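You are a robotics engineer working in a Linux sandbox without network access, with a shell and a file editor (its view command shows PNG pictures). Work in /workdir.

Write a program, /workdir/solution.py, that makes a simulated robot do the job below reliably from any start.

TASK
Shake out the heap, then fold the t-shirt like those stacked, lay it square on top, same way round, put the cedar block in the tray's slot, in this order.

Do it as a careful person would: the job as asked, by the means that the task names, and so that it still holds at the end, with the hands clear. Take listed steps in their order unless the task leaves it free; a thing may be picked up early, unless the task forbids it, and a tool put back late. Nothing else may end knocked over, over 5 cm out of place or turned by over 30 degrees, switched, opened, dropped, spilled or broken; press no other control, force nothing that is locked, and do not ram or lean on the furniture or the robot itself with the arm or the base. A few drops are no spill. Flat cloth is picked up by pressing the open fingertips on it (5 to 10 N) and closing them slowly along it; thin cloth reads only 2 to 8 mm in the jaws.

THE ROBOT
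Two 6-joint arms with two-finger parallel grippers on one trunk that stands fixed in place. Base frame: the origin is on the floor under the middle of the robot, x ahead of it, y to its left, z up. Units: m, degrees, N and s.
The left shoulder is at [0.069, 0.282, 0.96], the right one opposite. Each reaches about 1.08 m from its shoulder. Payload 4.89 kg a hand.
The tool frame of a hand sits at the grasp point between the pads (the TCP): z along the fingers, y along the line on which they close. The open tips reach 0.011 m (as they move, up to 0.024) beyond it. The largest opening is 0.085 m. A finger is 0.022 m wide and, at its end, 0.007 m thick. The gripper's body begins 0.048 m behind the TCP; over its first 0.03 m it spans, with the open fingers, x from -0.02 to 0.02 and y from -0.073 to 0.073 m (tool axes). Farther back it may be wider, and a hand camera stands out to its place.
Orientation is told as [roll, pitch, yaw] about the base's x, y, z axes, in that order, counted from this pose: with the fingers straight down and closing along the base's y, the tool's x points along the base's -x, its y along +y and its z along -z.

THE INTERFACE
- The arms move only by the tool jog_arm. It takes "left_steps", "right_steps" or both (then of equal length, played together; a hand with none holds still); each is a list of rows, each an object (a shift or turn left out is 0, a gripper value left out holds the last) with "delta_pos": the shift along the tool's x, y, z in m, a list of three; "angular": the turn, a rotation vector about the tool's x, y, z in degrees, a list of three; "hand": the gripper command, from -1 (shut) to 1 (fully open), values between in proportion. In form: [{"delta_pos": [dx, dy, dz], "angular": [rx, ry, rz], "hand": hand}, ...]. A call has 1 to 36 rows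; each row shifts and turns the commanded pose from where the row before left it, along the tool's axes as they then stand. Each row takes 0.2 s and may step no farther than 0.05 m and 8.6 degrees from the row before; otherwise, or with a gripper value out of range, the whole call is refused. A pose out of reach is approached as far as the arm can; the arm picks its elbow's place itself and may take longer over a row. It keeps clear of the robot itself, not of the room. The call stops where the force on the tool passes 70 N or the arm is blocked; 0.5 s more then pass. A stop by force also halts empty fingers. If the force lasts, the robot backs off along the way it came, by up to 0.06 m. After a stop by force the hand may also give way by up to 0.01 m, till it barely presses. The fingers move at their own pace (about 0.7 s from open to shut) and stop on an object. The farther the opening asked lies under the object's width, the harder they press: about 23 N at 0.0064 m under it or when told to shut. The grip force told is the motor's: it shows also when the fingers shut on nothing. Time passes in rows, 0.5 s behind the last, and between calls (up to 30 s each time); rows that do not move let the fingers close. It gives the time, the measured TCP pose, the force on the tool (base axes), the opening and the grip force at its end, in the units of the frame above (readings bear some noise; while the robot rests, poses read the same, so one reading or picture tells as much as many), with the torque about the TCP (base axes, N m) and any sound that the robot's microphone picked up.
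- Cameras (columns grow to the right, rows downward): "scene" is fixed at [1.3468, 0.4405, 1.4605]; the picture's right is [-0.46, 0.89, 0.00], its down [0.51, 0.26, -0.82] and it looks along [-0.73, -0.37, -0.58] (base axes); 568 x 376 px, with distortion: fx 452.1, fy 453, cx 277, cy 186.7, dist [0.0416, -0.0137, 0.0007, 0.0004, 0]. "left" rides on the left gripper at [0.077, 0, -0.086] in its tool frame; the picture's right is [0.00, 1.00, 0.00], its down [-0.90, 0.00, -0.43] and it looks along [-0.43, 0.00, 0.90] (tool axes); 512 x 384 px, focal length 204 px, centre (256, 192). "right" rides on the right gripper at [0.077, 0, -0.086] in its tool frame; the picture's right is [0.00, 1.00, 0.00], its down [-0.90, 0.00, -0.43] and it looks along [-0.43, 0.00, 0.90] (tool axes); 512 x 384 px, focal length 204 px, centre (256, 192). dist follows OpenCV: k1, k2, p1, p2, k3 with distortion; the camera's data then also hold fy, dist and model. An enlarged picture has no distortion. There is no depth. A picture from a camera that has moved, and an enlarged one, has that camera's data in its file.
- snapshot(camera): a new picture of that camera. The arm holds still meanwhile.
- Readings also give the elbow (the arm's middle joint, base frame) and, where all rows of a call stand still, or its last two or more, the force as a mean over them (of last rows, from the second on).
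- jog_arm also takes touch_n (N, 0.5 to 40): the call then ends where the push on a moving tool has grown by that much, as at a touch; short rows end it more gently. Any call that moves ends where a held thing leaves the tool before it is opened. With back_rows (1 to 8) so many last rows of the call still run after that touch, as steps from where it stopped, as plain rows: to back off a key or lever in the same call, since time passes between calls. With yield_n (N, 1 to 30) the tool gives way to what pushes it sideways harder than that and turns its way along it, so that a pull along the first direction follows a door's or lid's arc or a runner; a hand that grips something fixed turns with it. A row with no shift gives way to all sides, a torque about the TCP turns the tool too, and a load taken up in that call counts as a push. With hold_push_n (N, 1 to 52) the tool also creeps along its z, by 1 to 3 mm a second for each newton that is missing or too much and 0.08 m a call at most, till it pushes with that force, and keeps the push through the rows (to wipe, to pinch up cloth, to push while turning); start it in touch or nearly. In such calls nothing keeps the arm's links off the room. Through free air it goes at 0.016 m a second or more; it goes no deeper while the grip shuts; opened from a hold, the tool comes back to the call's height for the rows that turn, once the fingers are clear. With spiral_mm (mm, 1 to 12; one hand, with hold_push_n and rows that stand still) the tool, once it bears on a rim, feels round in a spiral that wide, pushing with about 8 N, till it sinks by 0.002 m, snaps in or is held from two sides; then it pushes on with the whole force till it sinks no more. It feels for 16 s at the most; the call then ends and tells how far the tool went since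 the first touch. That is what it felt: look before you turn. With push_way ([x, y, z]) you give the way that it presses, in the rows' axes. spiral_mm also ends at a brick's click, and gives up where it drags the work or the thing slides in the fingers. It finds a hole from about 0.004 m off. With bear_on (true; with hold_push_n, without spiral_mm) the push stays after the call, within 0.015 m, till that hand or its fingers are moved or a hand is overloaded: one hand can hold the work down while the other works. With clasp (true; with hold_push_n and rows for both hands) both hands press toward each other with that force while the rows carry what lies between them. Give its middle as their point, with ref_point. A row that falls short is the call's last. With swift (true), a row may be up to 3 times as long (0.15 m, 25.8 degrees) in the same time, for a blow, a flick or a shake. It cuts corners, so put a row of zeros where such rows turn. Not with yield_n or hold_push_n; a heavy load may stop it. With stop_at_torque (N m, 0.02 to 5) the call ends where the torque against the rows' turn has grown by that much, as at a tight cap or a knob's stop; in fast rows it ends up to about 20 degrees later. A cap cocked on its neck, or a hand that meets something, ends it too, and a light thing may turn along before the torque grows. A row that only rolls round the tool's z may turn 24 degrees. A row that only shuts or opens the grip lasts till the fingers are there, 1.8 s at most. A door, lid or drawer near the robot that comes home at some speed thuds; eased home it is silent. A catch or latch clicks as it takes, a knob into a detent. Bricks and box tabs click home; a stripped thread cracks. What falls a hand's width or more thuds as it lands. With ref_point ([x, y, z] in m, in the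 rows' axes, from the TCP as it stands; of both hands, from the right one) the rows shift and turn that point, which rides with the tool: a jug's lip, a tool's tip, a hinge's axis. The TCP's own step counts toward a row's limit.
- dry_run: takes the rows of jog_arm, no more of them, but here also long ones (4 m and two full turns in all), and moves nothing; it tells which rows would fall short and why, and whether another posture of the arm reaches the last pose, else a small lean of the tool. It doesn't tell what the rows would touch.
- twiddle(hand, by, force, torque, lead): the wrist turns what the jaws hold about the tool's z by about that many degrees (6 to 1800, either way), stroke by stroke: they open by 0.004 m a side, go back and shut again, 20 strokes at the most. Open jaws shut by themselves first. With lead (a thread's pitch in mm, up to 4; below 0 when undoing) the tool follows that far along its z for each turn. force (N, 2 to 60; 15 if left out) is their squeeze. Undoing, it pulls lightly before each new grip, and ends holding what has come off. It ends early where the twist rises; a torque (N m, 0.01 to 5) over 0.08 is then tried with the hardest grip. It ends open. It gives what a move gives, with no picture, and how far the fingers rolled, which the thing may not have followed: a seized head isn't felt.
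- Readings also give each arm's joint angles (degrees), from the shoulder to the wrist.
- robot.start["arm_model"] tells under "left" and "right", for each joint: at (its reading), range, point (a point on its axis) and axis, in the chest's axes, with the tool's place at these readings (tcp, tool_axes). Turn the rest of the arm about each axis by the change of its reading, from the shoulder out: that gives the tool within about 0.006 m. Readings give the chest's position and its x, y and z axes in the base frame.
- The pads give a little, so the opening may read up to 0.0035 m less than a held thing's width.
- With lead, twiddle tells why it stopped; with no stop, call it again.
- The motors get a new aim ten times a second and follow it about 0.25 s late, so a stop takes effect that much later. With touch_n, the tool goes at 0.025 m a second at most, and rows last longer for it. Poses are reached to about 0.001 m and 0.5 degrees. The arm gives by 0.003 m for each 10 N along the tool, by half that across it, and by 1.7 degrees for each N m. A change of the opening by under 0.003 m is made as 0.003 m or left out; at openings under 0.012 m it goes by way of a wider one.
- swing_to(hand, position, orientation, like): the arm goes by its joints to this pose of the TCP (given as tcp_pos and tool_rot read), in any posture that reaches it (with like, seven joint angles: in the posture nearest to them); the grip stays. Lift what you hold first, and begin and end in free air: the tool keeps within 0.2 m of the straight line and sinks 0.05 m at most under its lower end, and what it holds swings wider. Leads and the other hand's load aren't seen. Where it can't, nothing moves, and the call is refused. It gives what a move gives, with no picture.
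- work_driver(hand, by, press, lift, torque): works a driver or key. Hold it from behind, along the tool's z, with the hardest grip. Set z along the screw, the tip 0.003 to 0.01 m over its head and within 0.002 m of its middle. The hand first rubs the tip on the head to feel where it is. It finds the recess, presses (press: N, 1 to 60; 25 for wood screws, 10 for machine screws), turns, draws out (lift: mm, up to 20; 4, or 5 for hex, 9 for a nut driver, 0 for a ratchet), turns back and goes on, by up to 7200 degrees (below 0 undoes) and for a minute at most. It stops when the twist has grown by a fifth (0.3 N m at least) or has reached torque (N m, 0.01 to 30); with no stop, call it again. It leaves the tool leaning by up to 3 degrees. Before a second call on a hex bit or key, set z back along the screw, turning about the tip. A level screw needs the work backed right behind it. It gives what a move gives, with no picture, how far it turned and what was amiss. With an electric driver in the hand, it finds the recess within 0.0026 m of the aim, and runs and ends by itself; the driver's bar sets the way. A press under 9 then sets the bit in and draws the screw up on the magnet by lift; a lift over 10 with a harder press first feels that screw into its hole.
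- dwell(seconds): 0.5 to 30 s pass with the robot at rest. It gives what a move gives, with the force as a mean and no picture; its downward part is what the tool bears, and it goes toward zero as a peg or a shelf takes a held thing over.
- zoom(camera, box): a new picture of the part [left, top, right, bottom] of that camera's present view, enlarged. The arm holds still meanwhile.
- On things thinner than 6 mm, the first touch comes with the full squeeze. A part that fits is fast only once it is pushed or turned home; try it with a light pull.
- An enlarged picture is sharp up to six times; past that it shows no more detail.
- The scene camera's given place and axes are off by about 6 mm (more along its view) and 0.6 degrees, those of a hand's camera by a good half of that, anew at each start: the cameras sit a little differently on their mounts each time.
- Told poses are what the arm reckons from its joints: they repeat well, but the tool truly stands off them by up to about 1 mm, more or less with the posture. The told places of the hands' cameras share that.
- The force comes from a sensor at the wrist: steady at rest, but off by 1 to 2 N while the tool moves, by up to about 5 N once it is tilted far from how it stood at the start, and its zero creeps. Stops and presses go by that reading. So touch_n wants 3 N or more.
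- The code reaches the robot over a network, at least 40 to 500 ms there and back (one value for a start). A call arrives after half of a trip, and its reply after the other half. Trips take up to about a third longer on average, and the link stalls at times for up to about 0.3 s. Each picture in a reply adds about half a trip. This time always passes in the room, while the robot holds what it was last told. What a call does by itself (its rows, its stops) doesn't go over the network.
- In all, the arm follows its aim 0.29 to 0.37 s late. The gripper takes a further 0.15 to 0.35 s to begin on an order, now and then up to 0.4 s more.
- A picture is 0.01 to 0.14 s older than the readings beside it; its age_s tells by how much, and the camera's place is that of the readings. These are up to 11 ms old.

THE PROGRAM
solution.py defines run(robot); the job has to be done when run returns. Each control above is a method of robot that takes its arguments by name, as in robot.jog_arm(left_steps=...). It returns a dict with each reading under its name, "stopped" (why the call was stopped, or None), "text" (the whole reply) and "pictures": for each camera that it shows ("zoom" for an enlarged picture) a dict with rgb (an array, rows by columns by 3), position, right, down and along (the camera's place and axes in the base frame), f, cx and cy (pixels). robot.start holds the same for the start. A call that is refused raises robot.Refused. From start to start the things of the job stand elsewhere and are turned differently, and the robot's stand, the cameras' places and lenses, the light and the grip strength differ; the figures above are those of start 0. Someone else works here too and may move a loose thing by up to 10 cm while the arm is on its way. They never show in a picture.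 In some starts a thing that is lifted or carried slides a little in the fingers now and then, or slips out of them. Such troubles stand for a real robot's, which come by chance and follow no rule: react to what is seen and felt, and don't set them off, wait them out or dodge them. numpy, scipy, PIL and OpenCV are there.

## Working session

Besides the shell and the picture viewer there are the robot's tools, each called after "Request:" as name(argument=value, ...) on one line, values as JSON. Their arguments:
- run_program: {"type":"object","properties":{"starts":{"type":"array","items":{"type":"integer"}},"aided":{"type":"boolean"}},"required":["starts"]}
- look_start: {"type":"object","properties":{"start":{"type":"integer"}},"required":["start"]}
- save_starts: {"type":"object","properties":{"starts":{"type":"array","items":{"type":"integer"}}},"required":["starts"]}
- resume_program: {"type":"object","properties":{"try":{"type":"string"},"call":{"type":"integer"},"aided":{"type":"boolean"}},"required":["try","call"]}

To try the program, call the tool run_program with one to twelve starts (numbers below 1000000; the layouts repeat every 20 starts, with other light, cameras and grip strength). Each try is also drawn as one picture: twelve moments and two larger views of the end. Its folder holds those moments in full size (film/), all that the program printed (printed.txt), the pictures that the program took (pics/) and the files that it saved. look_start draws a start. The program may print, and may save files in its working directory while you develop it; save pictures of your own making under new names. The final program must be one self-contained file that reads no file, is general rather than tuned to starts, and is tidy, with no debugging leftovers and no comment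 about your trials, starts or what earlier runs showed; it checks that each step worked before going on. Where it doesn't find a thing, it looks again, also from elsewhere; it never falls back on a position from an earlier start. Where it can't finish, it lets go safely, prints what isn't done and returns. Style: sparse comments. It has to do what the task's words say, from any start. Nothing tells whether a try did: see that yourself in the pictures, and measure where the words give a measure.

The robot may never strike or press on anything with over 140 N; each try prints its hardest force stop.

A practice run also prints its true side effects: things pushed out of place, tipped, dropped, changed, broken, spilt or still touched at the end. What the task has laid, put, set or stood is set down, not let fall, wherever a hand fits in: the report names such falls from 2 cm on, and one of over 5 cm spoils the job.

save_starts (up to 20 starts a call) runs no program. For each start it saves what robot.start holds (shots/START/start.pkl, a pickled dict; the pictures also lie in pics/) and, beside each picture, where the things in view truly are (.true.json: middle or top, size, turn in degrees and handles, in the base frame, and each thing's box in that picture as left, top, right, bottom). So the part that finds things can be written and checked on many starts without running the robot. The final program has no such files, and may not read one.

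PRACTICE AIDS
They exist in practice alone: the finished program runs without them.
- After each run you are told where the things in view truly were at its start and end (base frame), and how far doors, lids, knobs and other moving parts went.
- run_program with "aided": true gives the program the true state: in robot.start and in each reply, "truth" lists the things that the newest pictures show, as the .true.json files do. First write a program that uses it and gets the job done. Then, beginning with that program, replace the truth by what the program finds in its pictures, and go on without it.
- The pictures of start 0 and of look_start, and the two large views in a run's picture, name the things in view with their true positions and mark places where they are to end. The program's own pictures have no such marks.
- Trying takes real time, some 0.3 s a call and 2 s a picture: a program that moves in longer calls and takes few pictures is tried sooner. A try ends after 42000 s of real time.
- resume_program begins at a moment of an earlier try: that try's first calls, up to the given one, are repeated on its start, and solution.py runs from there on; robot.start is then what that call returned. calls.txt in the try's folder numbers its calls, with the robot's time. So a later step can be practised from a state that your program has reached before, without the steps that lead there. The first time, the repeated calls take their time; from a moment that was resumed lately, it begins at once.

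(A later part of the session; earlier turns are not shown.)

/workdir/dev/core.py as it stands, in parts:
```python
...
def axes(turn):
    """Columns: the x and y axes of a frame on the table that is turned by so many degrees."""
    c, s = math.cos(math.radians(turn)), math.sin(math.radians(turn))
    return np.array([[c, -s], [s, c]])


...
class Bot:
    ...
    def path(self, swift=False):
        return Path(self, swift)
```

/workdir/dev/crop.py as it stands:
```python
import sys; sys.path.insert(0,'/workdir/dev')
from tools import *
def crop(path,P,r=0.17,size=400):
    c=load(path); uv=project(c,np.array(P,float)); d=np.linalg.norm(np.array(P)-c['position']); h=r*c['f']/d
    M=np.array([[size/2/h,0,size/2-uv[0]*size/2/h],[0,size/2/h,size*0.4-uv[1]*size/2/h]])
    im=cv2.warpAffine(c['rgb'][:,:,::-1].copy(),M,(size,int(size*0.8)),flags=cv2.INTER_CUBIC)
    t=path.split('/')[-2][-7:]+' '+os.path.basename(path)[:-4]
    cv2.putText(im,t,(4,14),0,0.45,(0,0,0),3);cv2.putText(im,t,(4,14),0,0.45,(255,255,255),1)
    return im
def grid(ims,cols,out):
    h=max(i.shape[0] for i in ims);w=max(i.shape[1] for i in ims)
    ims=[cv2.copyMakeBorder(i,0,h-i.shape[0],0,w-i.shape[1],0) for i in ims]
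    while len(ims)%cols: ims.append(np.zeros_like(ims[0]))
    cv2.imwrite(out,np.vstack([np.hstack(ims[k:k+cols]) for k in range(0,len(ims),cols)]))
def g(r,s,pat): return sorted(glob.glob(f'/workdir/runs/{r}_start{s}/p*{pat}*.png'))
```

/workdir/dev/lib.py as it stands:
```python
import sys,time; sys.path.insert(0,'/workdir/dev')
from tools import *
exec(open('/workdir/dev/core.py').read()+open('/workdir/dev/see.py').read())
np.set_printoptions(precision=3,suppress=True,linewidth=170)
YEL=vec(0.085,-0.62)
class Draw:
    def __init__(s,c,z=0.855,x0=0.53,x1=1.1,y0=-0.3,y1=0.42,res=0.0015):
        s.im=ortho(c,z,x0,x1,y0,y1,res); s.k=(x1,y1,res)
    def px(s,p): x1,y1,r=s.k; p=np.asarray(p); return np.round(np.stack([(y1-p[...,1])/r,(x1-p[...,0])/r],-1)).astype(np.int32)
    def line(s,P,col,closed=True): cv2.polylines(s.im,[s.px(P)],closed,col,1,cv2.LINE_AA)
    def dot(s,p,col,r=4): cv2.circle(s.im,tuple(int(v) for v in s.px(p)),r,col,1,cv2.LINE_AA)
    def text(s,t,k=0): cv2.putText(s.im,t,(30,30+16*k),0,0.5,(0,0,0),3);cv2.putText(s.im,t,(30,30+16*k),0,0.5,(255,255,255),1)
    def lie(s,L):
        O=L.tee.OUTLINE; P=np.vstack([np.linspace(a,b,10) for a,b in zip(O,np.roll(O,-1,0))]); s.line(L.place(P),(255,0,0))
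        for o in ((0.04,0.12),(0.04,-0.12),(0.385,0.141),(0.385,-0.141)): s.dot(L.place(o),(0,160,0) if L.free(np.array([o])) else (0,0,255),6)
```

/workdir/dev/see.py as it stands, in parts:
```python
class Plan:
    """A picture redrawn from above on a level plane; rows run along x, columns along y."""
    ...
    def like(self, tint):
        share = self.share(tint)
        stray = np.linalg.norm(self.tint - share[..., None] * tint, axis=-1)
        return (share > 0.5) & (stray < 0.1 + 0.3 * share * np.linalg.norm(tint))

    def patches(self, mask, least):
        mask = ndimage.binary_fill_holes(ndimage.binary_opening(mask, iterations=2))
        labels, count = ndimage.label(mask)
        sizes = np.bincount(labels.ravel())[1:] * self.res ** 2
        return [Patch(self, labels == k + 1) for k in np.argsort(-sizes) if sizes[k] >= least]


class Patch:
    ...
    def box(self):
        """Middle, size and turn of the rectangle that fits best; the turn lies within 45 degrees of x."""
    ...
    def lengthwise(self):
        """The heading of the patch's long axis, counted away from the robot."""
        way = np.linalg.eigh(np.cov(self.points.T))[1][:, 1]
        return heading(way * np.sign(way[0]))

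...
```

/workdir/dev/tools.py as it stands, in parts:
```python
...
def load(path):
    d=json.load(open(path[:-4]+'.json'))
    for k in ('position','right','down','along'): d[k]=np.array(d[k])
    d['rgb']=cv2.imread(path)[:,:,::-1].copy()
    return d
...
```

View /workdir/pics/m3.png

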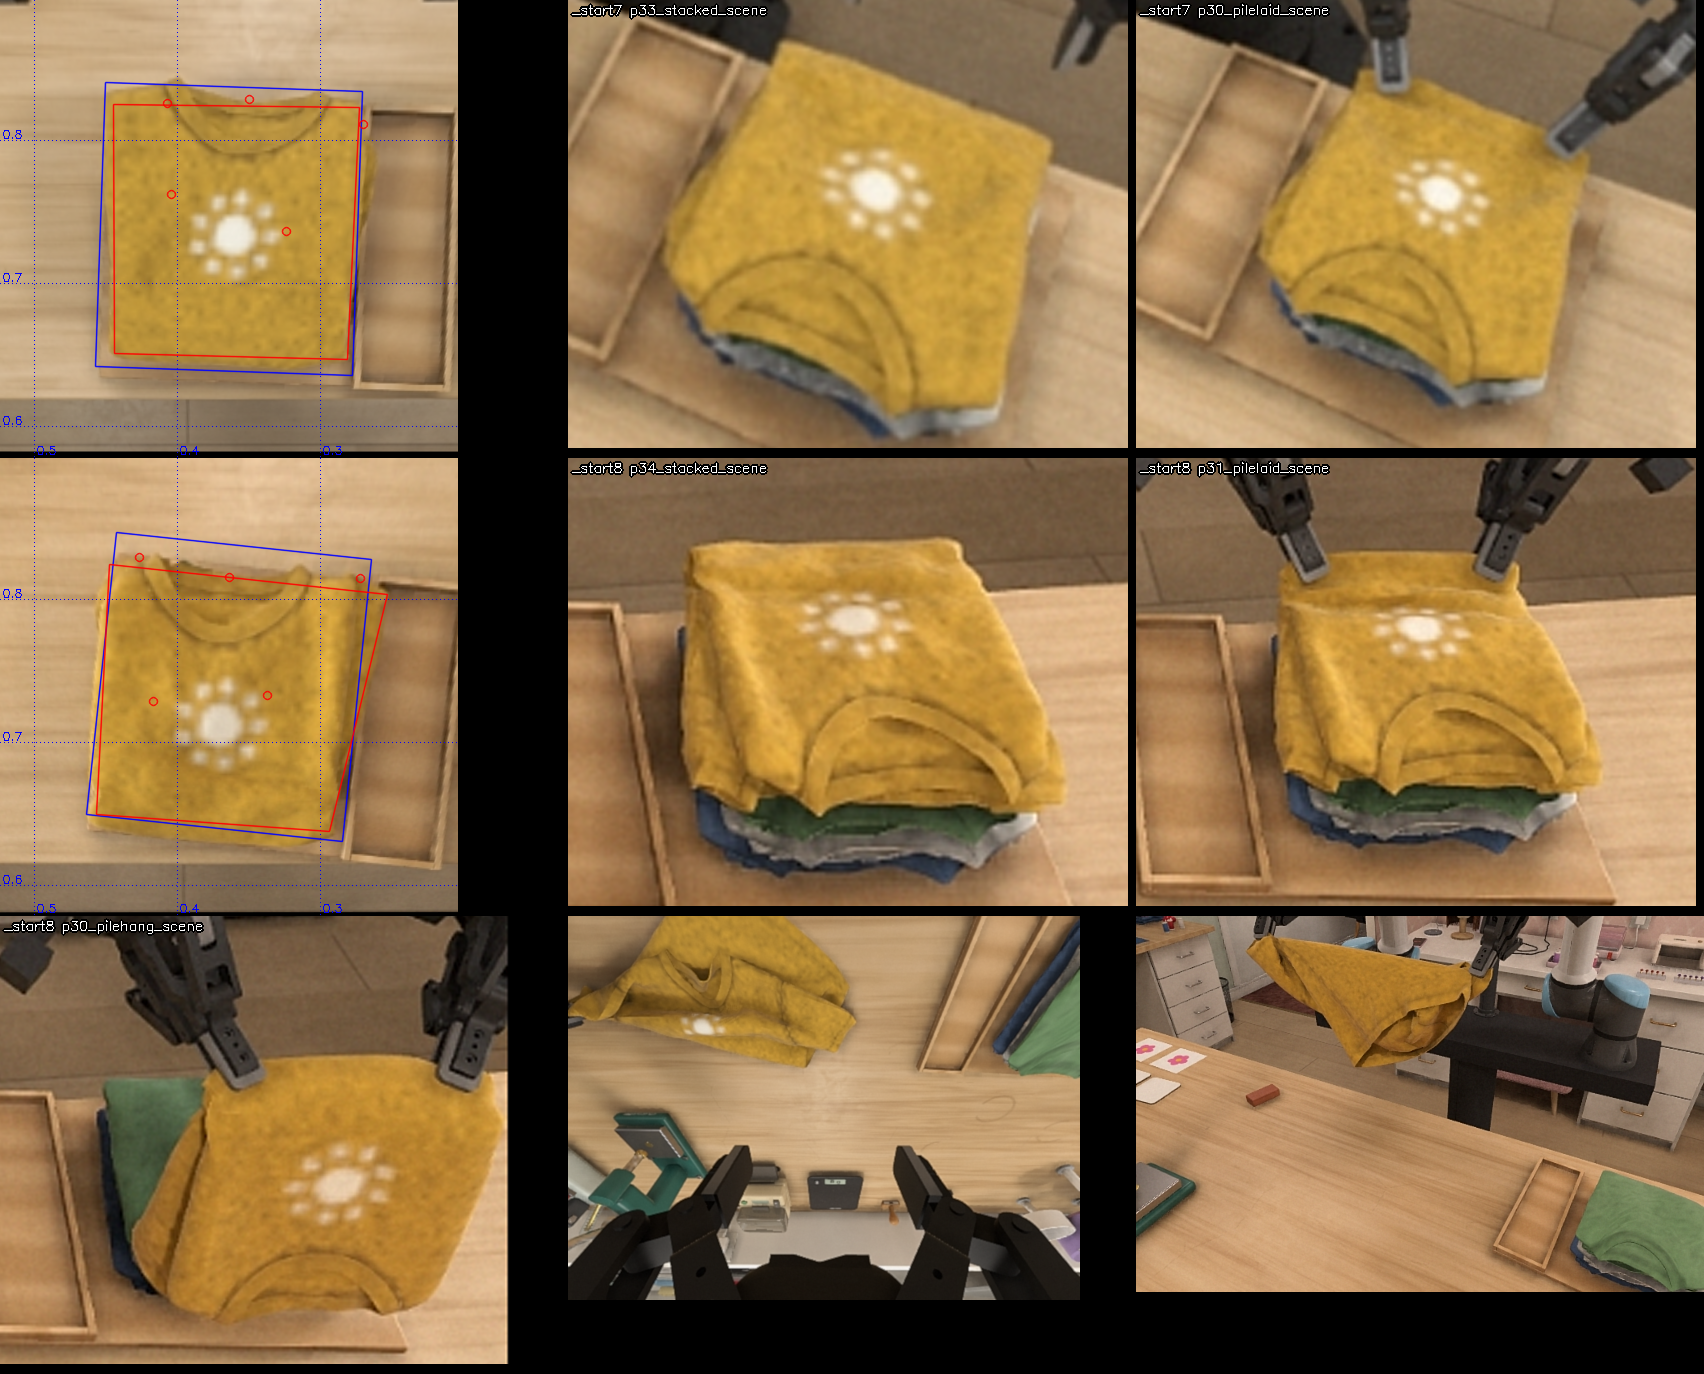

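```bash
cd /workdir; for r in 009 010; do for s in 0 2 3 1 7 8; do echo == $r $s; awk '/^STATE/{n++} n==1' runs/${r}_start$s/log.txt | grep -v "pic p" | grep -v STATE| sed -e 's/F\[[^]]*\]//g' -e "s/{'swift': True}//" -e 's/stopped in row \([0-9]*\)[^{]*/stop \1/' | cut -c1-170 | awk '/^#/{k++} k>=2 && k<=4' ; done; done
```

```text
== 009 0
#18 jog_arm n=9 t=37.5 real=600   | l [0.772, 0.133, 0.877] [0, -15, -53]  g0.0072 | r [0.886, -0.022, 0.878] [0, -25, 97]  g0.0036
     T [[0.888, 0.097, 0.854], [0.819, 0.099, 0.852], [0.77, 0.142, 0.851], [0.874, -0.024, 0.851]] [0.761, 0.016, 0.859] 0.18 0.951
#19 jog_arm n=8 t=40.3 real=140   | l [0.773, 0.158, 1.265] [45, -7, -97]  g0.0032 | r [0.774, -0.02, 1.266] [-45, -7, 97]  g0.0032
     T [[0.808, 0.083, 1.066], [0.784, 0.179, 1.179], [0.794, 0.17, 1.247], [0.81, -0.049, 1.227]] [0.759, 0.084, 1.071] 0.18 1.261
#20 jog_arm n=30 t=45.4 real=184 stop 21{'touch_n': 3} | l [0.772, 0.253, 1.266] [45, -7, -97]  g0.0032 | r [0.773, -0.116, 1.267] [-46, -8, 97]  g0.0032
     T [[0.828, 0.094, 1.13], [0.81, 0.218, 1.164], [0.793, 0.265, 1.248], [0.806, -0.135, 1.214]] [0.777, 0.071, 1.112] 0.22 1.263
== 009 2
#18 jog_arm n=9 t=47.3 real=998   | l [0.769, 0.132, 0.876] [0, -15, -54]  g0.0036 | r [0.88, -0.021, 0.878] [0, -20, 97]  g0.0053
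     T [[0.888, 0.097, 0.854], [0.818, 0.099, 0.852], [0.762, 0.14, 0.858], [0.873, -0.026, 0.85]] [0.761, 0.016, 0.859] 0.17 0.951
#19 jog_arm n=7 t=50.6 real=186   | l [0.775, 0.156, 1.265] [46, -7, -97]  g0.0036 | r [0.773, -0.018, 1.264] [-46, -7, 97]  g0.0048
     T [[0.8, 0.087, 1.07], [0.796, 0.171, 1.176], [0.787, 0.169, 1.251], [0.805, -0.038, 1.236]] [0.758, 0.084, 1.075] 0.17 1.265
#20 jog_arm n=30 t=56.8 real=320 stop 27{'touch_n': 3} | l [0.775, 0.28, 1.264] [46, -7, -97]  g0.0031 | r [0.773, -0.141, 1.265] [-46, -7, 97]  g0.0048
     T [[0.802, -0.108, 1.034], [0.798, 0.155, 1.009], [0.788, 0.292, 1.25], [0.79, -0.154, 1.225]] [0.782, 0.071, 1.151] 0.14 1.261
== 009 3
#18 jog_arm n=9 t=42.9 real=596   | l [0.772, 0.135, 0.877] [0, -15, -53]  g0.0059 | r [0.882, -0.022, 0.878] [0, -25, 98]  g0.0035
     T [[0.888, 0.098, 0.854], [0.819, 0.099, 0.852], [0.766, 0.142, 0.851], [0.875, -0.023, 0.85]] [0.762, 0.015, 0.859] 0.18 0.952
#19 jog_arm n=8 t=45.5 real=140   | l [0.775, 0.158, 1.265] [45, -7, -97]  g0.0032 | r [0.773, -0.02, 1.264] [-45, -7, 97]  g0.0032
     T [[0.804, 0.082, 1.07], [0.788, 0.177, 1.176], [0.792, 0.17, 1.247], [0.798, -0.037, 1.24]] [0.772, 0.079, 1.071] 0.15 1.261
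#20 jog_arm n=30 t=51.9 real=250 stop 27{'touch_n': 3} | l [0.774, 0.282, 1.266] [45, -7, -97]  g0.0032 | r [0.772, -0.144, 1.265] [-45, -7, 97]  g0.0032
     T [[0.808, -0.104, 1.041], [0.806, 0.155, 1.015], [0.791, 0.294, 1.248], [0.787, -0.158, 1.226]] [0.772, 0.071, 1.153] 0.17 1.262
== 009 1
#18 jog_arm n=9 t=47.9 real=1130   | l [0.768, 0.153, 0.877] [0, -15, -56]  g0.0072 | r [0.869, 0.005, 0.876] [0, -20, 94]  g0.0036
     T [[0.75, 0.044, 0.854], [0.822, 0.04, 0.852], [0.87, 0.002, 0.857], [0.77, 0.155, 0.85]] [0.882, 0.12, 0.859] 0.17 0.95
#19 jog_arm n=7 t=50.0 real=121   | l [0.773, 0.153, 1.265] [45, -7, -97]  g0.0068 | r [0.774, -0.016, 1.266] [-45, -7, 97]  g0.0036
     T [[0.863, 0.194, 1.046], [0.777, -0.005, 0.985], [0.788, -0.022, 1.254], [0.798, 0.159, 1.244]] [0.847, 0.053, 1.092] 0.19 1.268
#20 jog_arm n=30 t=56.5 real=319 stop 29{'touch_n': 3} | l [0.772, 0.288, 1.265] [45, -7, -97]  g0.0068 | r [0.773, -0.15, 1.266] [-45, -7, 98]  g0.0036
     T [[0.782, 0.211, 1.027], [0.784, -0.043, 1.024], [0.787, -0.156, 1.254], [0.796, 0.294, 1.243]] [0.814, 0.067, 1.169] 0.19 1.268
== 009 7
#18 jog_arm n=9 t=48.0 real=1267   | l [0.77, 0.154, 0.878] [0, -15, -55]  g0.0068 | r [0.871, 0.008, 0.876] [0, -20, 95]  g0.0036
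     T [[0.751, 0.044, 0.854], [0.822, 0.04, 0.852], [0.872, 0.002, 0.858], [0.772, 0.155, 0.85]] [0.883, 0.12, 0.858] 0.17 0.944
#19 jog_arm n=8 t=50.4 real=135   | l [0.773, 0.153, 1.264] [46, -7, -97]  g0.0068 | r [0.773, -0.01, 1.266] [-46, -7, 97]  g0.0036
     T [[0.832, 0.188, 1.025], [0.754, -0.021, 1.003], [0.786, -0.02, 1.255], [0.795, 0.155, 1.245]] [0.86, 0.058, 1.084] 0.2 1.265
#20 jog_arm n=30 t=56.3 real=265 stop 27{'touch_n': 3} | l [0.772, 0.274, 1.265] [46, -7, -97]  g0.0068 | r [0.774, -0.131, 1.265] [-45, -7, 97]  g0.0036
     T [[0.791, 0.221, 1.028], [0.787, -0.024, 1.027], [0.787, -0.14, 1.254], [0.794, 0.276, 1.245]] [0.817, 0.075, 1.158] 0.18 1.266
== 009 8
#18 jog_arm n=9 t=35.2 real=687   | l [0.765, 0.154, 0.877] [0, -15, -41]  g0.0077 | r [0.892, 0.026, 0.879] [0, -35, 94]  g0.0044
     T [[0.752, 0.043, 0.854], [0.821, 0.041, 0.852], [0.898, 0.01, 0.862], [0.777, 0.151, 0.85]] [0.885, 0.121, 0.858] 0.18 0.956
#19 jog_arm n=8 t=37.7 real=117   | l [0.773, 0.152, 1.264] [45, -7, -97]  g0.0071 | r [0.775, -0.012, 1.263] [-45, -7, 97]  g0.0027
     T [[0.769, 0.202, 1.044], [0.782, 0.027, 0.946], [0.783, -0.036, 1.254], [0.798, 0.146, 1.244]] [0.817, 0.042, 1.088] 0.18 1.269
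#20 jog_arm n=30 t=42.9 real=199 stop 23{'touch_n': 3} | l [0.773, 0.254, 1.265] [45, -7, -97]  g0.0071 | r [0.773, -0.113, 1.264] [-45, -7, 97]  g0.0027
     T [[0.791, 0.275, 1.038], [0.789, 0.011, 0.987], [0.78, -0.135, 1.249], [0.798, 0.247, 1.245]] [0.823, 0.069, 1.148] 0.18 1.27
== 010 0
#18 jog_arm n=9 t=37.3 real=361   | l [0.773, 0.132, 0.878] [0, -16, -53]  g0.0060 | r [0.883, -0.021, 0.878] [0, -25, 97]  g0.0040
     T [[0.888, 0.097, 0.854], [0.818, 0.099, 0.852], [0.765, 0.146, 0.854], [0.875, -0.023, 0.85]] [0.761, 0.016, 0.859] 0.17 0.951
#19 jog_arm n=8 t=39.8 real=124   | l [0.776, 0.155, 1.265] [45, -7, -97]  g0.0036 | r [0.772, -0.016, 1.265] [-46, -7, 97]  g0.0036
     T [[0.796, 0.082, 1.066], [0.798, 0.178, 1.173], [0.796, 0.171, 1.251], [0.802, -0.04, 1.239]] [0.767, 0.082, 1.069] 0.16 1.263
#20 jog_arm n=30 t=45.0 real=168 stop 22{'touch_n': 3} | l [0.776, 0.255, 1.266] [45, -7, -97]  g0.0036 | r [0.773, -0.115, 1.264] [-46, -7, 97]  g0.0036
     T [[0.827, 0.096, 1.132], [0.807, 0.223, 1.164], [0.795, 0.272, 1.25], [0.793, -0.132, 1.229]] [0.769, 0.073, 1.119] 0.23 1.262
== 010 2
#18 jog_arm n=9 t=46.6 real=610   | l [0.769, 0.132, 0.876] [0, -15, -53]  g0.0036 | r [0.878, -0.021, 0.878] [0, -20, 97]  g0.0045
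     T [[0.888, 0.097, 0.854], [0.818, 0.099, 0.852], [0.761, 0.14, 0.857], [0.873, -0.024, 0.85]] [0.761, 0.016, 0.859] 0.17 0.95
#19 jog_arm n=7 t=49.2 real=83   | l [0.774, 0.157, 1.265] [45, -7, -97]  g0.0036 | r [0.772, -0.017, 1.265] [-46, -7, 97]  g0.0039
     T [[0.801, 0.085, 1.069], [0.785, 0.174, 1.18], [0.786, 0.17, 1.251], [0.79, -0.028, 1.242]] [0.781, 0.09, 1.079] 0.15 1.267
#20 jog_arm n=30 t=55.5 real=244 stop 28{'touch_n': 3} | l [0.774, 0.281, 1.266] [45, -7, -97]  g0.0031 | r [0.772, -0.142, 1.266] [-46, -7, 97]  g0.0039
     T [[0.795, -0.105, 1.043], [0.802, 0.157, 1.012], [0.786, 0.294, 1.252], [0.79, -0.15, 1.24]] [0.78, 0.071, 1.156] 0.16 1.264
== 010 3
#18 jog_arm n=9 t=40.5 real=373   | l [0.772, 0.134, 0.877] [0, -15, -53]  g0.0035 | r [0.88, -0.022, 0.878] [0, -25, 97]  g0.0056
     T [[0.888, 0.097, 0.854], [0.819, 0.099, 0.852], [0.765, 0.144, 0.858], [0.873, -0.025, 0.85]] [0.761, 0.016, 0.859] 0.17 0.952
#19 jog_arm n=7 t=43.0 real=114   | l [0.775, 0.157, 1.264] [45, -7, -97]  g0.0032 | r [0.772, -0.017, 1.264] [-45, -7, 97]  g0.0035
     T [[0.802, 0.081, 1.067], [0.788, 0.176, 1.172], [0.789, 0.171, 1.25], [0.804, -0.04, 1.239]] [0.763, 0.077, 1.068] 0.16 1.263
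#20 jog_arm n=30 t=48.5 real=167 stop 23{'touch_n': 3} | l [0.775, 0.259, 1.264] [45, -7, -97]  g0.0032 | r [0.772, -0.119, 1.265] [-46, -7, 97]  g0.0035
     T [[0.832, 0.093, 1.138], [0.813, 0.223, 1.165], [0.789, 0.273, 1.25], [0.796, -0.136, 1.231]] [0.77, 0.069, 1.121] 0.23 1.263
== 010 1
#18 jog_arm n=9 t=37.6 real=547   | l [0.77, 0.152, 0.877] [0, -15, -55]  g0.0080 | r [0.866, 0.007, 0.877] [0, -20, 95]  g0.0040
     T [[0.751, 0.044, 0.854], [0.827, 0.037, 0.852], [0.868, 0.0, 0.857], [0.77, 0.156, 0.85]] [0.883, 0.12, 0.858] 0.17 0.949
#19 jog_arm n=7 t=39.7 real=76   | l [0.775, 0.151, 1.263] [45, -7, -97]  g0.0072 | r [0.776, -0.011, 1.264] [-45, -7, 97]  g0.0040
     T [[0.787, 0.161, 1.029], [0.798, -0.005, 0.992], [0.79, -0.021, 1.253], [0.795, 0.156, 1.245]] [0.819, 0.049, 1.086] 0.16 1.266
#20 jog_arm n=30 t=46.2 real=204 stop 30{'touch_n': 3} | l [0.774, 0.288, 1.264] [45, -7, -97]  g0.0000 | r [0.774, -0.148, 1.265] [-45, -7, 97]  g0.0040
     T [[0.742, -0.283, 0.869], [0.842, -0.304, 1.061], [0.788, -0.158, 1.254], [0.792, -0.178, 0.858]] [0.857, -0.19, 1.08] 0.17 1.264
TROUBLE the left hand holds no cloth
== 010 7
#18 jog_arm n=9 t=49.3 real=796   | l [0.771, 0.156, 0.879] [0, -15, -55]  g0.0076 | r [0.874, 0.009, 0.878] [0, -20, 95]  g0.0036
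     T [[0.752, 0.043, 0.855], [0.822, 0.041, 0.851], [0.875, 0.004, 0.858], [0.774, 0.155, 0.85]] [0.884, 0.12, 0.857] 0.17 0.944
#19 jog_arm n=7 t=51.4 real=108   | l [0.775, 0.152, 1.264] [45, -7, -97]  g0.0051 | r [0.774, -0.014, 1.267] [-45, -7, 97]  g0.0036
     T [[0.761, 0.156, 1.029], [0.794, -0.015, 0.994], [0.788, -0.023, 1.254], [0.797, 0.153, 1.244]] [0.824, 0.049, 1.085] 0.16 1.263
#20 jog_arm n=30 t=57.0 real=215 stop 25{'touch_n': 3} | l [0.774, 0.265, 1.265] [45, -7, -97]  g0.0051 | r [0.773, -0.127, 1.267] [-45, -7, 97]  g0.0036
     T [[0.772, 0.232, 1.033], [0.773, -0.018, 1.029], [0.787, -0.136, 1.254], [0.795, 0.266, 1.245]] [0.817, 0.076, 1.153] 0.17 1.266
== 010 8
#18 jog_arm n=9 t=55.1 real=945   | l [0.767, 0.155, 0.877] [0, -15, -54]  g0.0071 | r [0.872, 0.007, 0.878] [0, -25, 96]  g0.0041
     T [[0.751, 0.044, 0.854], [0.822, 0.04, 0.852], [0.873, 0.002, 0.858], [0.771, 0.154, 0.85]] [0.883, 0.121, 0.858] 0.17 0.944
#19 jog_arm n=7 t=57.5 real=100   | l [0.774, 0.154, 1.266] [45, -7, -97]  g0.0068 | r [0.774, -0.012, 1.266] [-45, -7, 97]  g0.0041
     T [[0.799, 0.206, 1.033], [0.763, -0.011, 1.0], [0.787, -0.022, 1.255], [0.794, 0.153, 1.247]] [0.862, 0.064, 1.081] 0.2 1.268
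#20 jog_arm n=30 t=63.8 real=192 stop 28{'touch_n': 3} | l [0.774, 0.28, 1.264] [45, -7, -97]  g0.0065 | r [0.773, -0.138, 1.266] [-45, -7, 97]  g0.0041
     T [[0.784, 0.216, 1.025], [0.784, -0.04, 1.019], [0.786, -0.148, 1.255], [0.794, 0.279, 1.247]] [0.818, 0.067, 1.155] 0.19 1.267
```

```bash
cd /workdir; python3 - <<'E'
import sys; sys.path.insert(0,'dev')
from lib import *
from crop import g, grid, crop
ims=[]
for r,s in (('010',0),('010',1),('010',3),('010',7)):
    f=g(r,s,'state_z')[0]; pic=load(f); t=pic['truth']
    d=Draw(pic,0.86,0.69,0.95,-0.06,0.2,0.0006)
    if t:
        for p,c in zip(t['own_corners']+[t['neck']],[(255,0,0)]*2+[(0,0,255)]*2+[(0,255,0)]): d.dot(p[:2],c,6)
    d.text('%s %d'%(r,s))
    ims.append(d.im)
for r,s in (('010',0),('010',3),('010',2),('010',7)):
    ims.append(crop(g(r,s,'hang')[0],(0.79,0.07,1.15),0.3,433))
grid(ims,4,'pics/m4.png')
E
```

```text
(no output)
```

View /workdir/pics/m4.png

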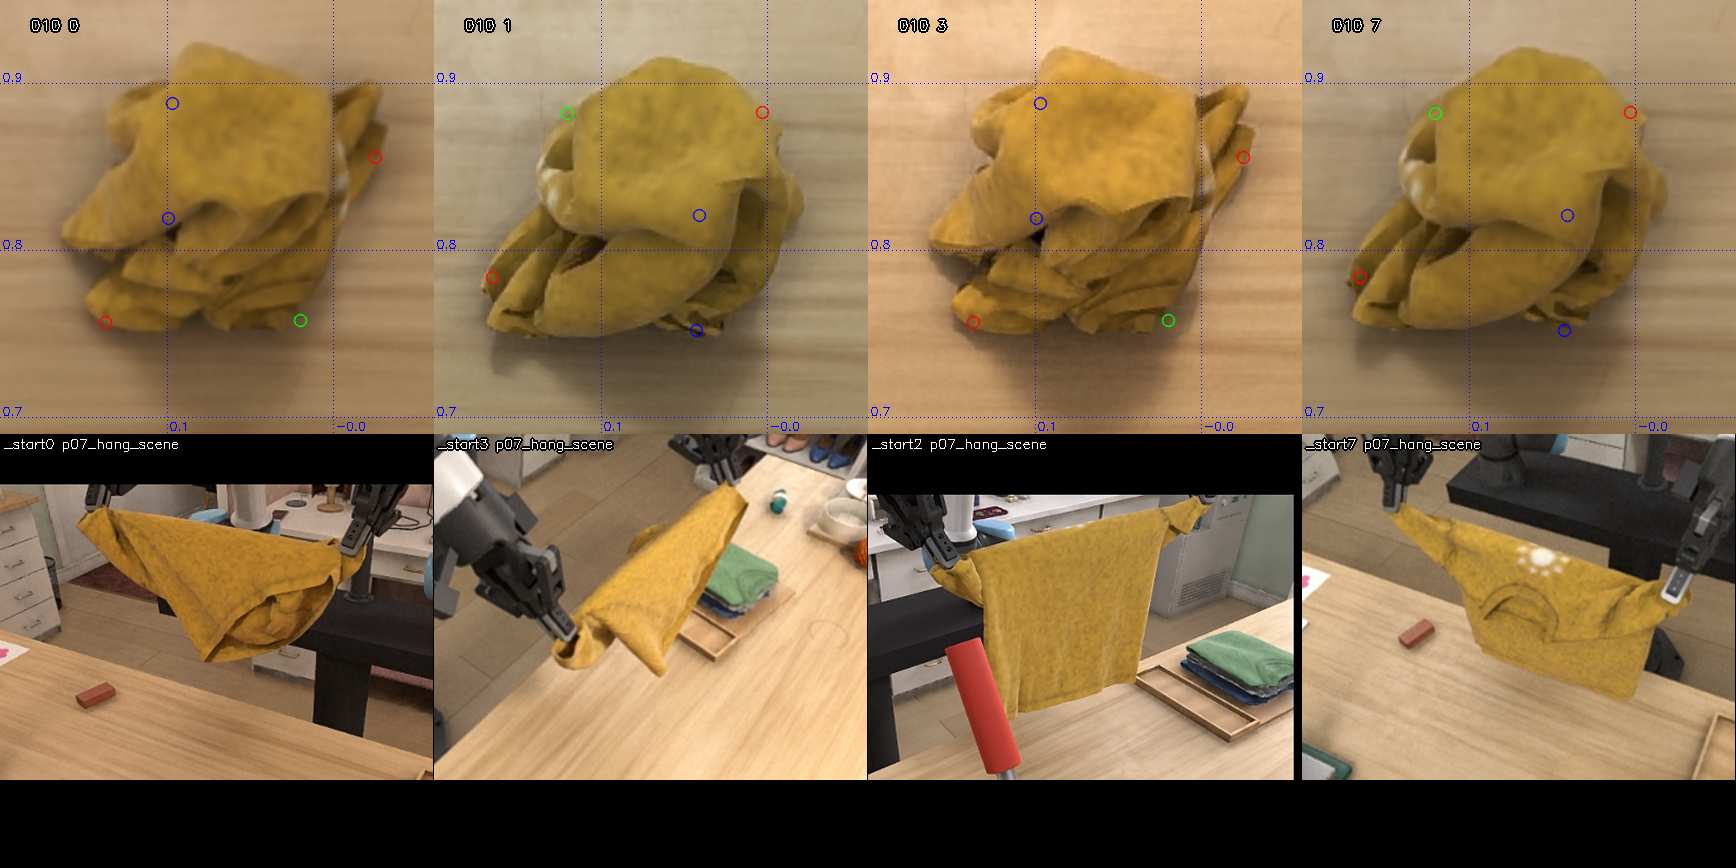

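```bash
cd /workdir; python3 - <<'E'
import sys; sys.path.insert(0,'dev')
from lib import *
from crop import g, grid, crop
ims=[]
for r,s in (('010',7),('010',8),('010',2)):
  for tag,z in (('fold2',0.858),('fold3',0.865)):
    f=g(r,s,tag)[0]; pic=load(f); t=pic['truth']
    d=Draw(pic,z,0.58,1.04,-0.08,0.18,0.0009)
    for p,c in zip(t['own_corners']+[t['neck']],[(255,0,0)]*2+[(0,0,255)]*2+[(0,255,0)]): d.dot(p[:2],c,6)
    d.text('%s %d'%(r,s))
    ims.append(d.im)
    n=int(os.path.basename(f)[1:3])-1
    lp=load(glob.glob(os.path.dirname(f)+'/p%02d*.png'%n)[0]); plan=Plan(lp,z); P=plan.patches(plan.like(YEL),0.003)[0]
    fr=axes(P.lengthwise() if tag=='fold2' else P.box()[2]); L=P.points@fr; x0=L[:,0].min()
    print(s,tag,'len %.3f'%np.ptp(L[:,0]),[round(float(np.ptp(L[abs(L[:,0]-x0-u)<0.003,1]))+0.002,3) for u in np.arange(0.035,np.ptp(L[:,0])-0.005,0.04)], t['top_z'])
grid(ims,6,'pics/m5.png')
E
tail -12 runs/010_start2/log.txt | cut -c1-220
```

```text
7 fold2 len 0.395 [0.164, 0.166, 0.164, 0.164, 0.164, 0.162, 0.164, 0.158, 0.154] 0.889
7 fold3 len 0.193 [0.167, 0.171, 0.175, 0.175] 0.895
8 fold2 len 0.400 [0.154, 0.162, 0.164, 0.162, 0.168, 0.168, 0.164, 0.16, 0.156, 0.152] 0.889
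8 fold3 len 0.196 [0.174, 0.176, 0.176, 0.174] 0.889
2 fold2 len 0.388 [0.176, 0.164, 0.168, 0.164, 0.162, 0.156, 0.146, 0.14, 0.13] 0.892
2 fold3 len 0.186 [0.172, 0.164, 0.166, 0.166] 0.893
#100 jog_arm n=13 t=230.9 real=48  {'swift': True} | l [0.721, 0.121, 1.249] [0, -5, -5] F[0.4, -0.6, -0.1] g0.0851 | r [0.599, -0.25, 1.18] [0, -10, 20] F[0.1, 0.5, -1.2] g0.0851
     T [[0.612, 0.042, 0.86], [0.621, 0.032, 0.854], [0.706, 0.013, 0.87], [0.712, 0.094, 0.865]] [0.611, 0.038, 0.852] 0.25 0.893
   #101 pic p33_look_left
   #102 pic p34_fold3_zleft
FOLD3 [0.699, 0.047] [0.188, 0.172] 0.0 1.587
#103 jog_arm n=4 t=233.9 real=7  {'swift': True} | l [0.792, 0.496, 1.15] [0, 0, 0] F[0.4, -0.5, 0.3] g0.0851
   #104 pic p35_look_left
#105 jog_arm n=6 t=236.6 real=8  {'swift': True} | l [0.767, 0.36, 0.902] [0, 0, -2] F[-0.1, 0.2, 0.0] g0.0280
#106 jog_arm n=4 t=238.3 real=6  {'touch_n': 6} | l [0.767, 0.36, 0.882] [0, 0, -2] F[0.3, -0.3, -0.1] g0.0280
#107 jog_arm n=1 t=240.0 real=9   | l [0.767, 0.359, 0.882] [0, 0, -2] F[-0.2, -2.0, 0.1] g0.0059
#108 jog_arm n=15 t=243.9 real=30   | l [0.747, 0.162, 0.883] [0, 0, -2] F[1.2, 3.5, 0.3] g0.0059
#109 jog_arm n=5 t=246.5 real=12   | l [0.747, 0.161, 1.042] [0, 0, -2] F[-0.1, 0.0, -0.4] g0.0221
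```

View /workdir/pics/m5.png

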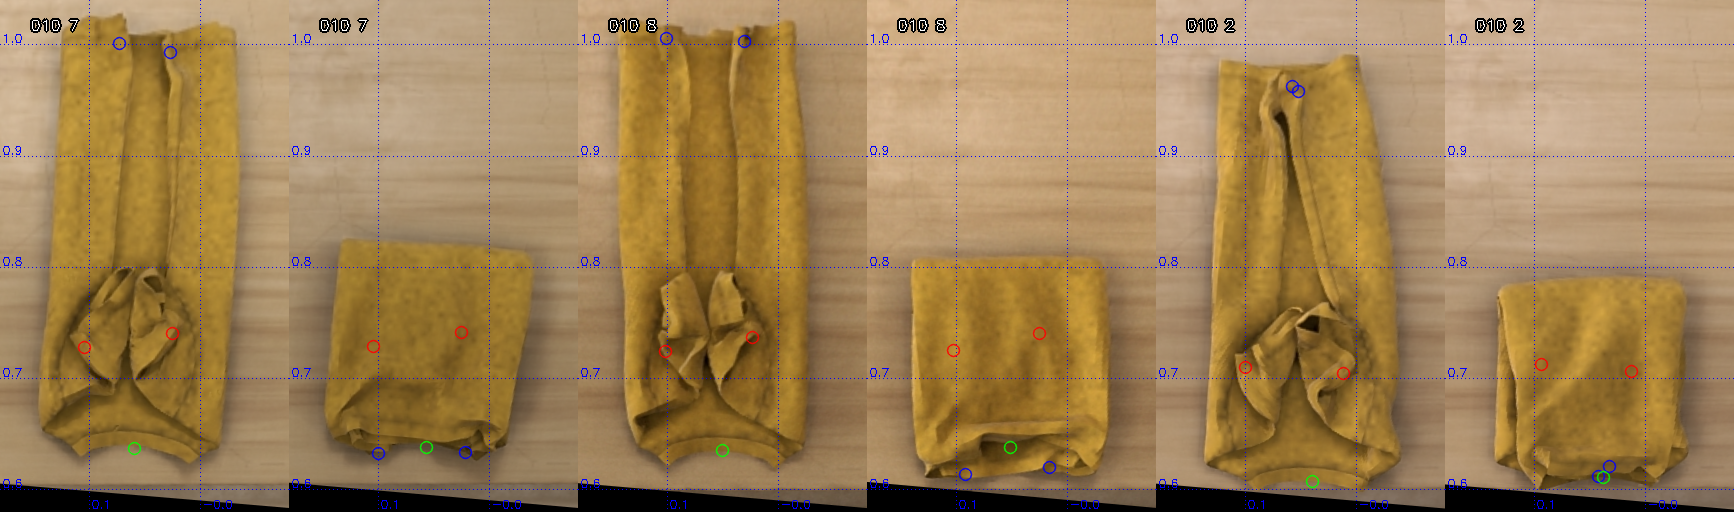

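```bash
cd /workdir; for r in 009 010; do echo == $r; awk '/^STATE/{n++} n==1' runs/${r}_start0/log.txt | grep -v "pic p" | grep -v STATE| sed -e 's/stopped in row \([0-9]*\)[^{]*/stop \1/' | cut -c1-200 | awk '/^#/{k++} k>=4 && k<=8'; done; grep -n -A6 "def shake(" runs/009_start0/solution.py; grep -n -A14 "def hang(" runs/009_start0/solution.py; python3 - <<'E'
import sys; sys.path.insert(0,'dev')
from lib import *
from crop import g, grid, crop
ims=[]
for s in (0,1,3,7,8):
    f=g('009',s,'fold2')[0]; pic=load(f); t=pic['truth']
    d=Draw(pic,0.858,0.58,1.04,-0.08,0.18,0.0009); d.text('009 %d %.3f'%(s,t['top_z'])); ims.append(d.im)
grid(ims,5,'pics/m5.png')
E
```

```text
== 009
#20 jog_arm n=30 t=45.4 real=184 stop 21{'touch_n': 3} | l [0.772, 0.253, 1.266] [45, -7, -97] F[0.3, -2.8, -0.8] g0.0032 | r [0.773, -0.116, 1.267] [-46, -8, 97] F[0.4, 2.9, -1.4] g0.0032
     T [[0.828, 0.094, 1.13], [0.81, 0.218, 1.164], [0.793, 0.265, 1.248], [0.806, -0.135, 1.214]] [0.777, 0.071, 1.112] 0.22 1.263
#21 jog_arm n=8 t=47.9 real=101  {'swift': True} | l [0.773, 0.249, 1.265] [45, -7, -97] F[-0.2, -2.3, -0.6] g0.0032 | r [0.774, -0.111, 1.266] [-45, -7, 97] F[0.4, 2.4, -1.3] g0.0032
     T [[0.821, 0.092, 1.113], [0.816, 0.212, 1.16], [0.794, 0.261, 1.247], [0.817, -0.13, 1.211]] [0.775, 0.071, 1.106] 0.24 1.26
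#22 jog_arm n=12 t=49.7 real=79 stop 5{'touch_n': 3} | l [0.773, 0.261, 1.266] [46, -7, -97] F[0.2, -3.9, -0.3] g0.0032 | r [0.773, -0.123, 1.267] [-46, -7, 97] F[0.4, 4.5, -1.8] g0.0032
     T [[0.808, 0.094, 1.129], [0.815, 0.217, 1.162], [0.794, 0.273, 1.247], [0.803, -0.143, 1.209]] [0.78, 0.07, 1.117] 0.23 1.26
#23 jog_arm n=8 t=52.1 real=131  {'swift': True} | l [0.772, 0.257, 1.266] [45, -7, -97] F[0.7, -3.3, -0.8] g0.0032 | r [0.774, -0.119, 1.267] [-45, -7, 97] F[0.9, 3.2, -1.8] g0.0032
     T [[0.818, 0.093, 1.123], [0.809, 0.211, 1.161], [0.793, 0.269, 1.247], [0.806, -0.14, 1.205]] [0.766, 0.071, 1.116] 0.24 1.26
#25 jog_arm n=13 t=56.0 real=180  {'swift': True} | l [0.642, 0.238, 0.893] [30, -9, -95] F[0.2, 0.0, -0.5] g0.0029 | r [0.642, -0.137, 0.893] [-31, -9, 95] F[0.5, 1.0, -1.1] g0.0032
     T [[0.885, -0.133, 0.853], [0.917, 0.155, 0.852], [0.657, 0.25, 0.87], [0.702, -0.163, 0.857]] [0.776, 0.058, 0.852] 0.66 0.886
== 010
#20 jog_arm n=30 t=45.0 real=168 stop 22{'touch_n': 3} | l [0.776, 0.255, 1.266] [45, -7, -97] F[0.1, -2.7, -0.7] g0.0036 | r [0.773, -0.115, 1.264] [-46, -7, 97] F[0.6, 2.8, -1.9] g0.0036
     T [[0.827, 0.096, 1.132], [0.807, 0.223, 1.164], [0.795, 0.272, 1.25], [0.793, -0.132, 1.229]] [0.769, 0.073, 1.119] 0.23 1.262
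#21 jog_arm n=8 t=48.4 real=86  {'swift': True} | l [0.777, 0.251, 1.265] [45, -7, -97] F[0.4, -2.4, -0.6] g0.0036 | r [0.774, -0.111, 1.263] [-46, -7, 97] F[0.5, 2.6, -1.7] g0.0036
     T [[0.815, 0.095, 1.115], [0.794, 0.217, 1.158], [0.796, 0.267, 1.25], [0.8, -0.129, 1.223]] [0.762, 0.074, 1.112] 0.2 1.262
#22 jog_arm n=12 t=50.1 real=55 stop 5{'touch_n': 3} | l [0.776, 0.262, 1.264] [45, -7, -97] F[0.2, -4.1, -0.7] g0.0036 | r [0.773, -0.122, 1.264] [-46, -7, 97] F[0.4, 4.4, -1.6] g0.0036
     T [[0.817, 0.096, 1.131], [0.804, 0.22, 1.16], [0.795, 0.278, 1.248], [0.797, -0.138, 1.223]] [0.774, 0.073, 1.122] 0.22 1.261
#23 jog_arm n=8 t=52.5 real=102  {'swift': True} | l [0.777, 0.258, 1.265] [45, -7, -97] F[-0.1, -2.9, -0.9] g0.0036 | r [0.774, -0.117, 1.262] [-46, -7, 97] F[0.8, 3.4, -2.0] g0.0036
     T [[0.819, 0.097, 1.124], [0.801, 0.219, 1.158], [0.796, 0.274, 1.249], [0.797, -0.134, 1.221]] [0.762, 0.074, 1.12] 0.22 1.262
#25 jog_arm n=13 t=56.6 real=148  {'swift': True} | l [0.642, 0.239, 0.892] [31, -8, -95] F[0.9, -2.4, 0.0] g0.0032 | r [0.643, -0.137, 0.893] [-31, -9, 95] F[0.6, 3.3, -0.5] g0.0036
     T [[0.778, 0.08, 0.854], [0.747, 0.209, 0.859], [0.657, 0.255, 0.872], [0.684, -0.155, 0.866]] [0.744, 0.071, 0.852] 0.47 0.89
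721:    def shake(self, path, hands):
722-        for d in (0.06, -0.12, 0.12, -0.12, 0.06):
723-            path.by({h: vec(-0.4 * d, 0, d) for h in hands}, speed=0.7)
724-        return path.wait(2)
725-
726-    def pair(self, x, y, height, half, tilt):
727-        return {h: tcp(vec(x, y + SIDE[h] * half, self.table + height), clip_pose(h, tilt, 10)) for h in HANDS}
733:    def hang(self, drop, slack, shakes):
734-        """Lift the cloth by both hands, draw it taut and shake it; gives half the distance between the hands."""
735-        bot = self.bot
736-        half = self.span() / 2 - 0.004
737-        path = bot.path(True).by(dict.fromkeys(HANDS, 0.055 * UP))
738-        self.carry(path.to(self.pair(0.79, self.line + 0.02, drop + 0.08, half, 45), speed=0.35))
739-        for k in range(max(shakes, 1)):
740-            pull = min(slack, 0.235 - self.span() / 2)
741-            if pull > 0.003:
742-                self.carry(bot.path().by({h: vec(0, SIDE[h] * pull, 0) for h in HANDS}, speed=0.025), touch_n=3)
743-            if k < shakes:
744-                self.carry(self.shake(bot.path(True).by({h: vec(0, -SIDE[h] * 0.005, 0) for h in HANDS}), HANDS))
745-        self.bot.snap('scene', 'hang')  # DEV
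746-        return self.span() / 2 - (0 if shakes else 0.003)
747-
```

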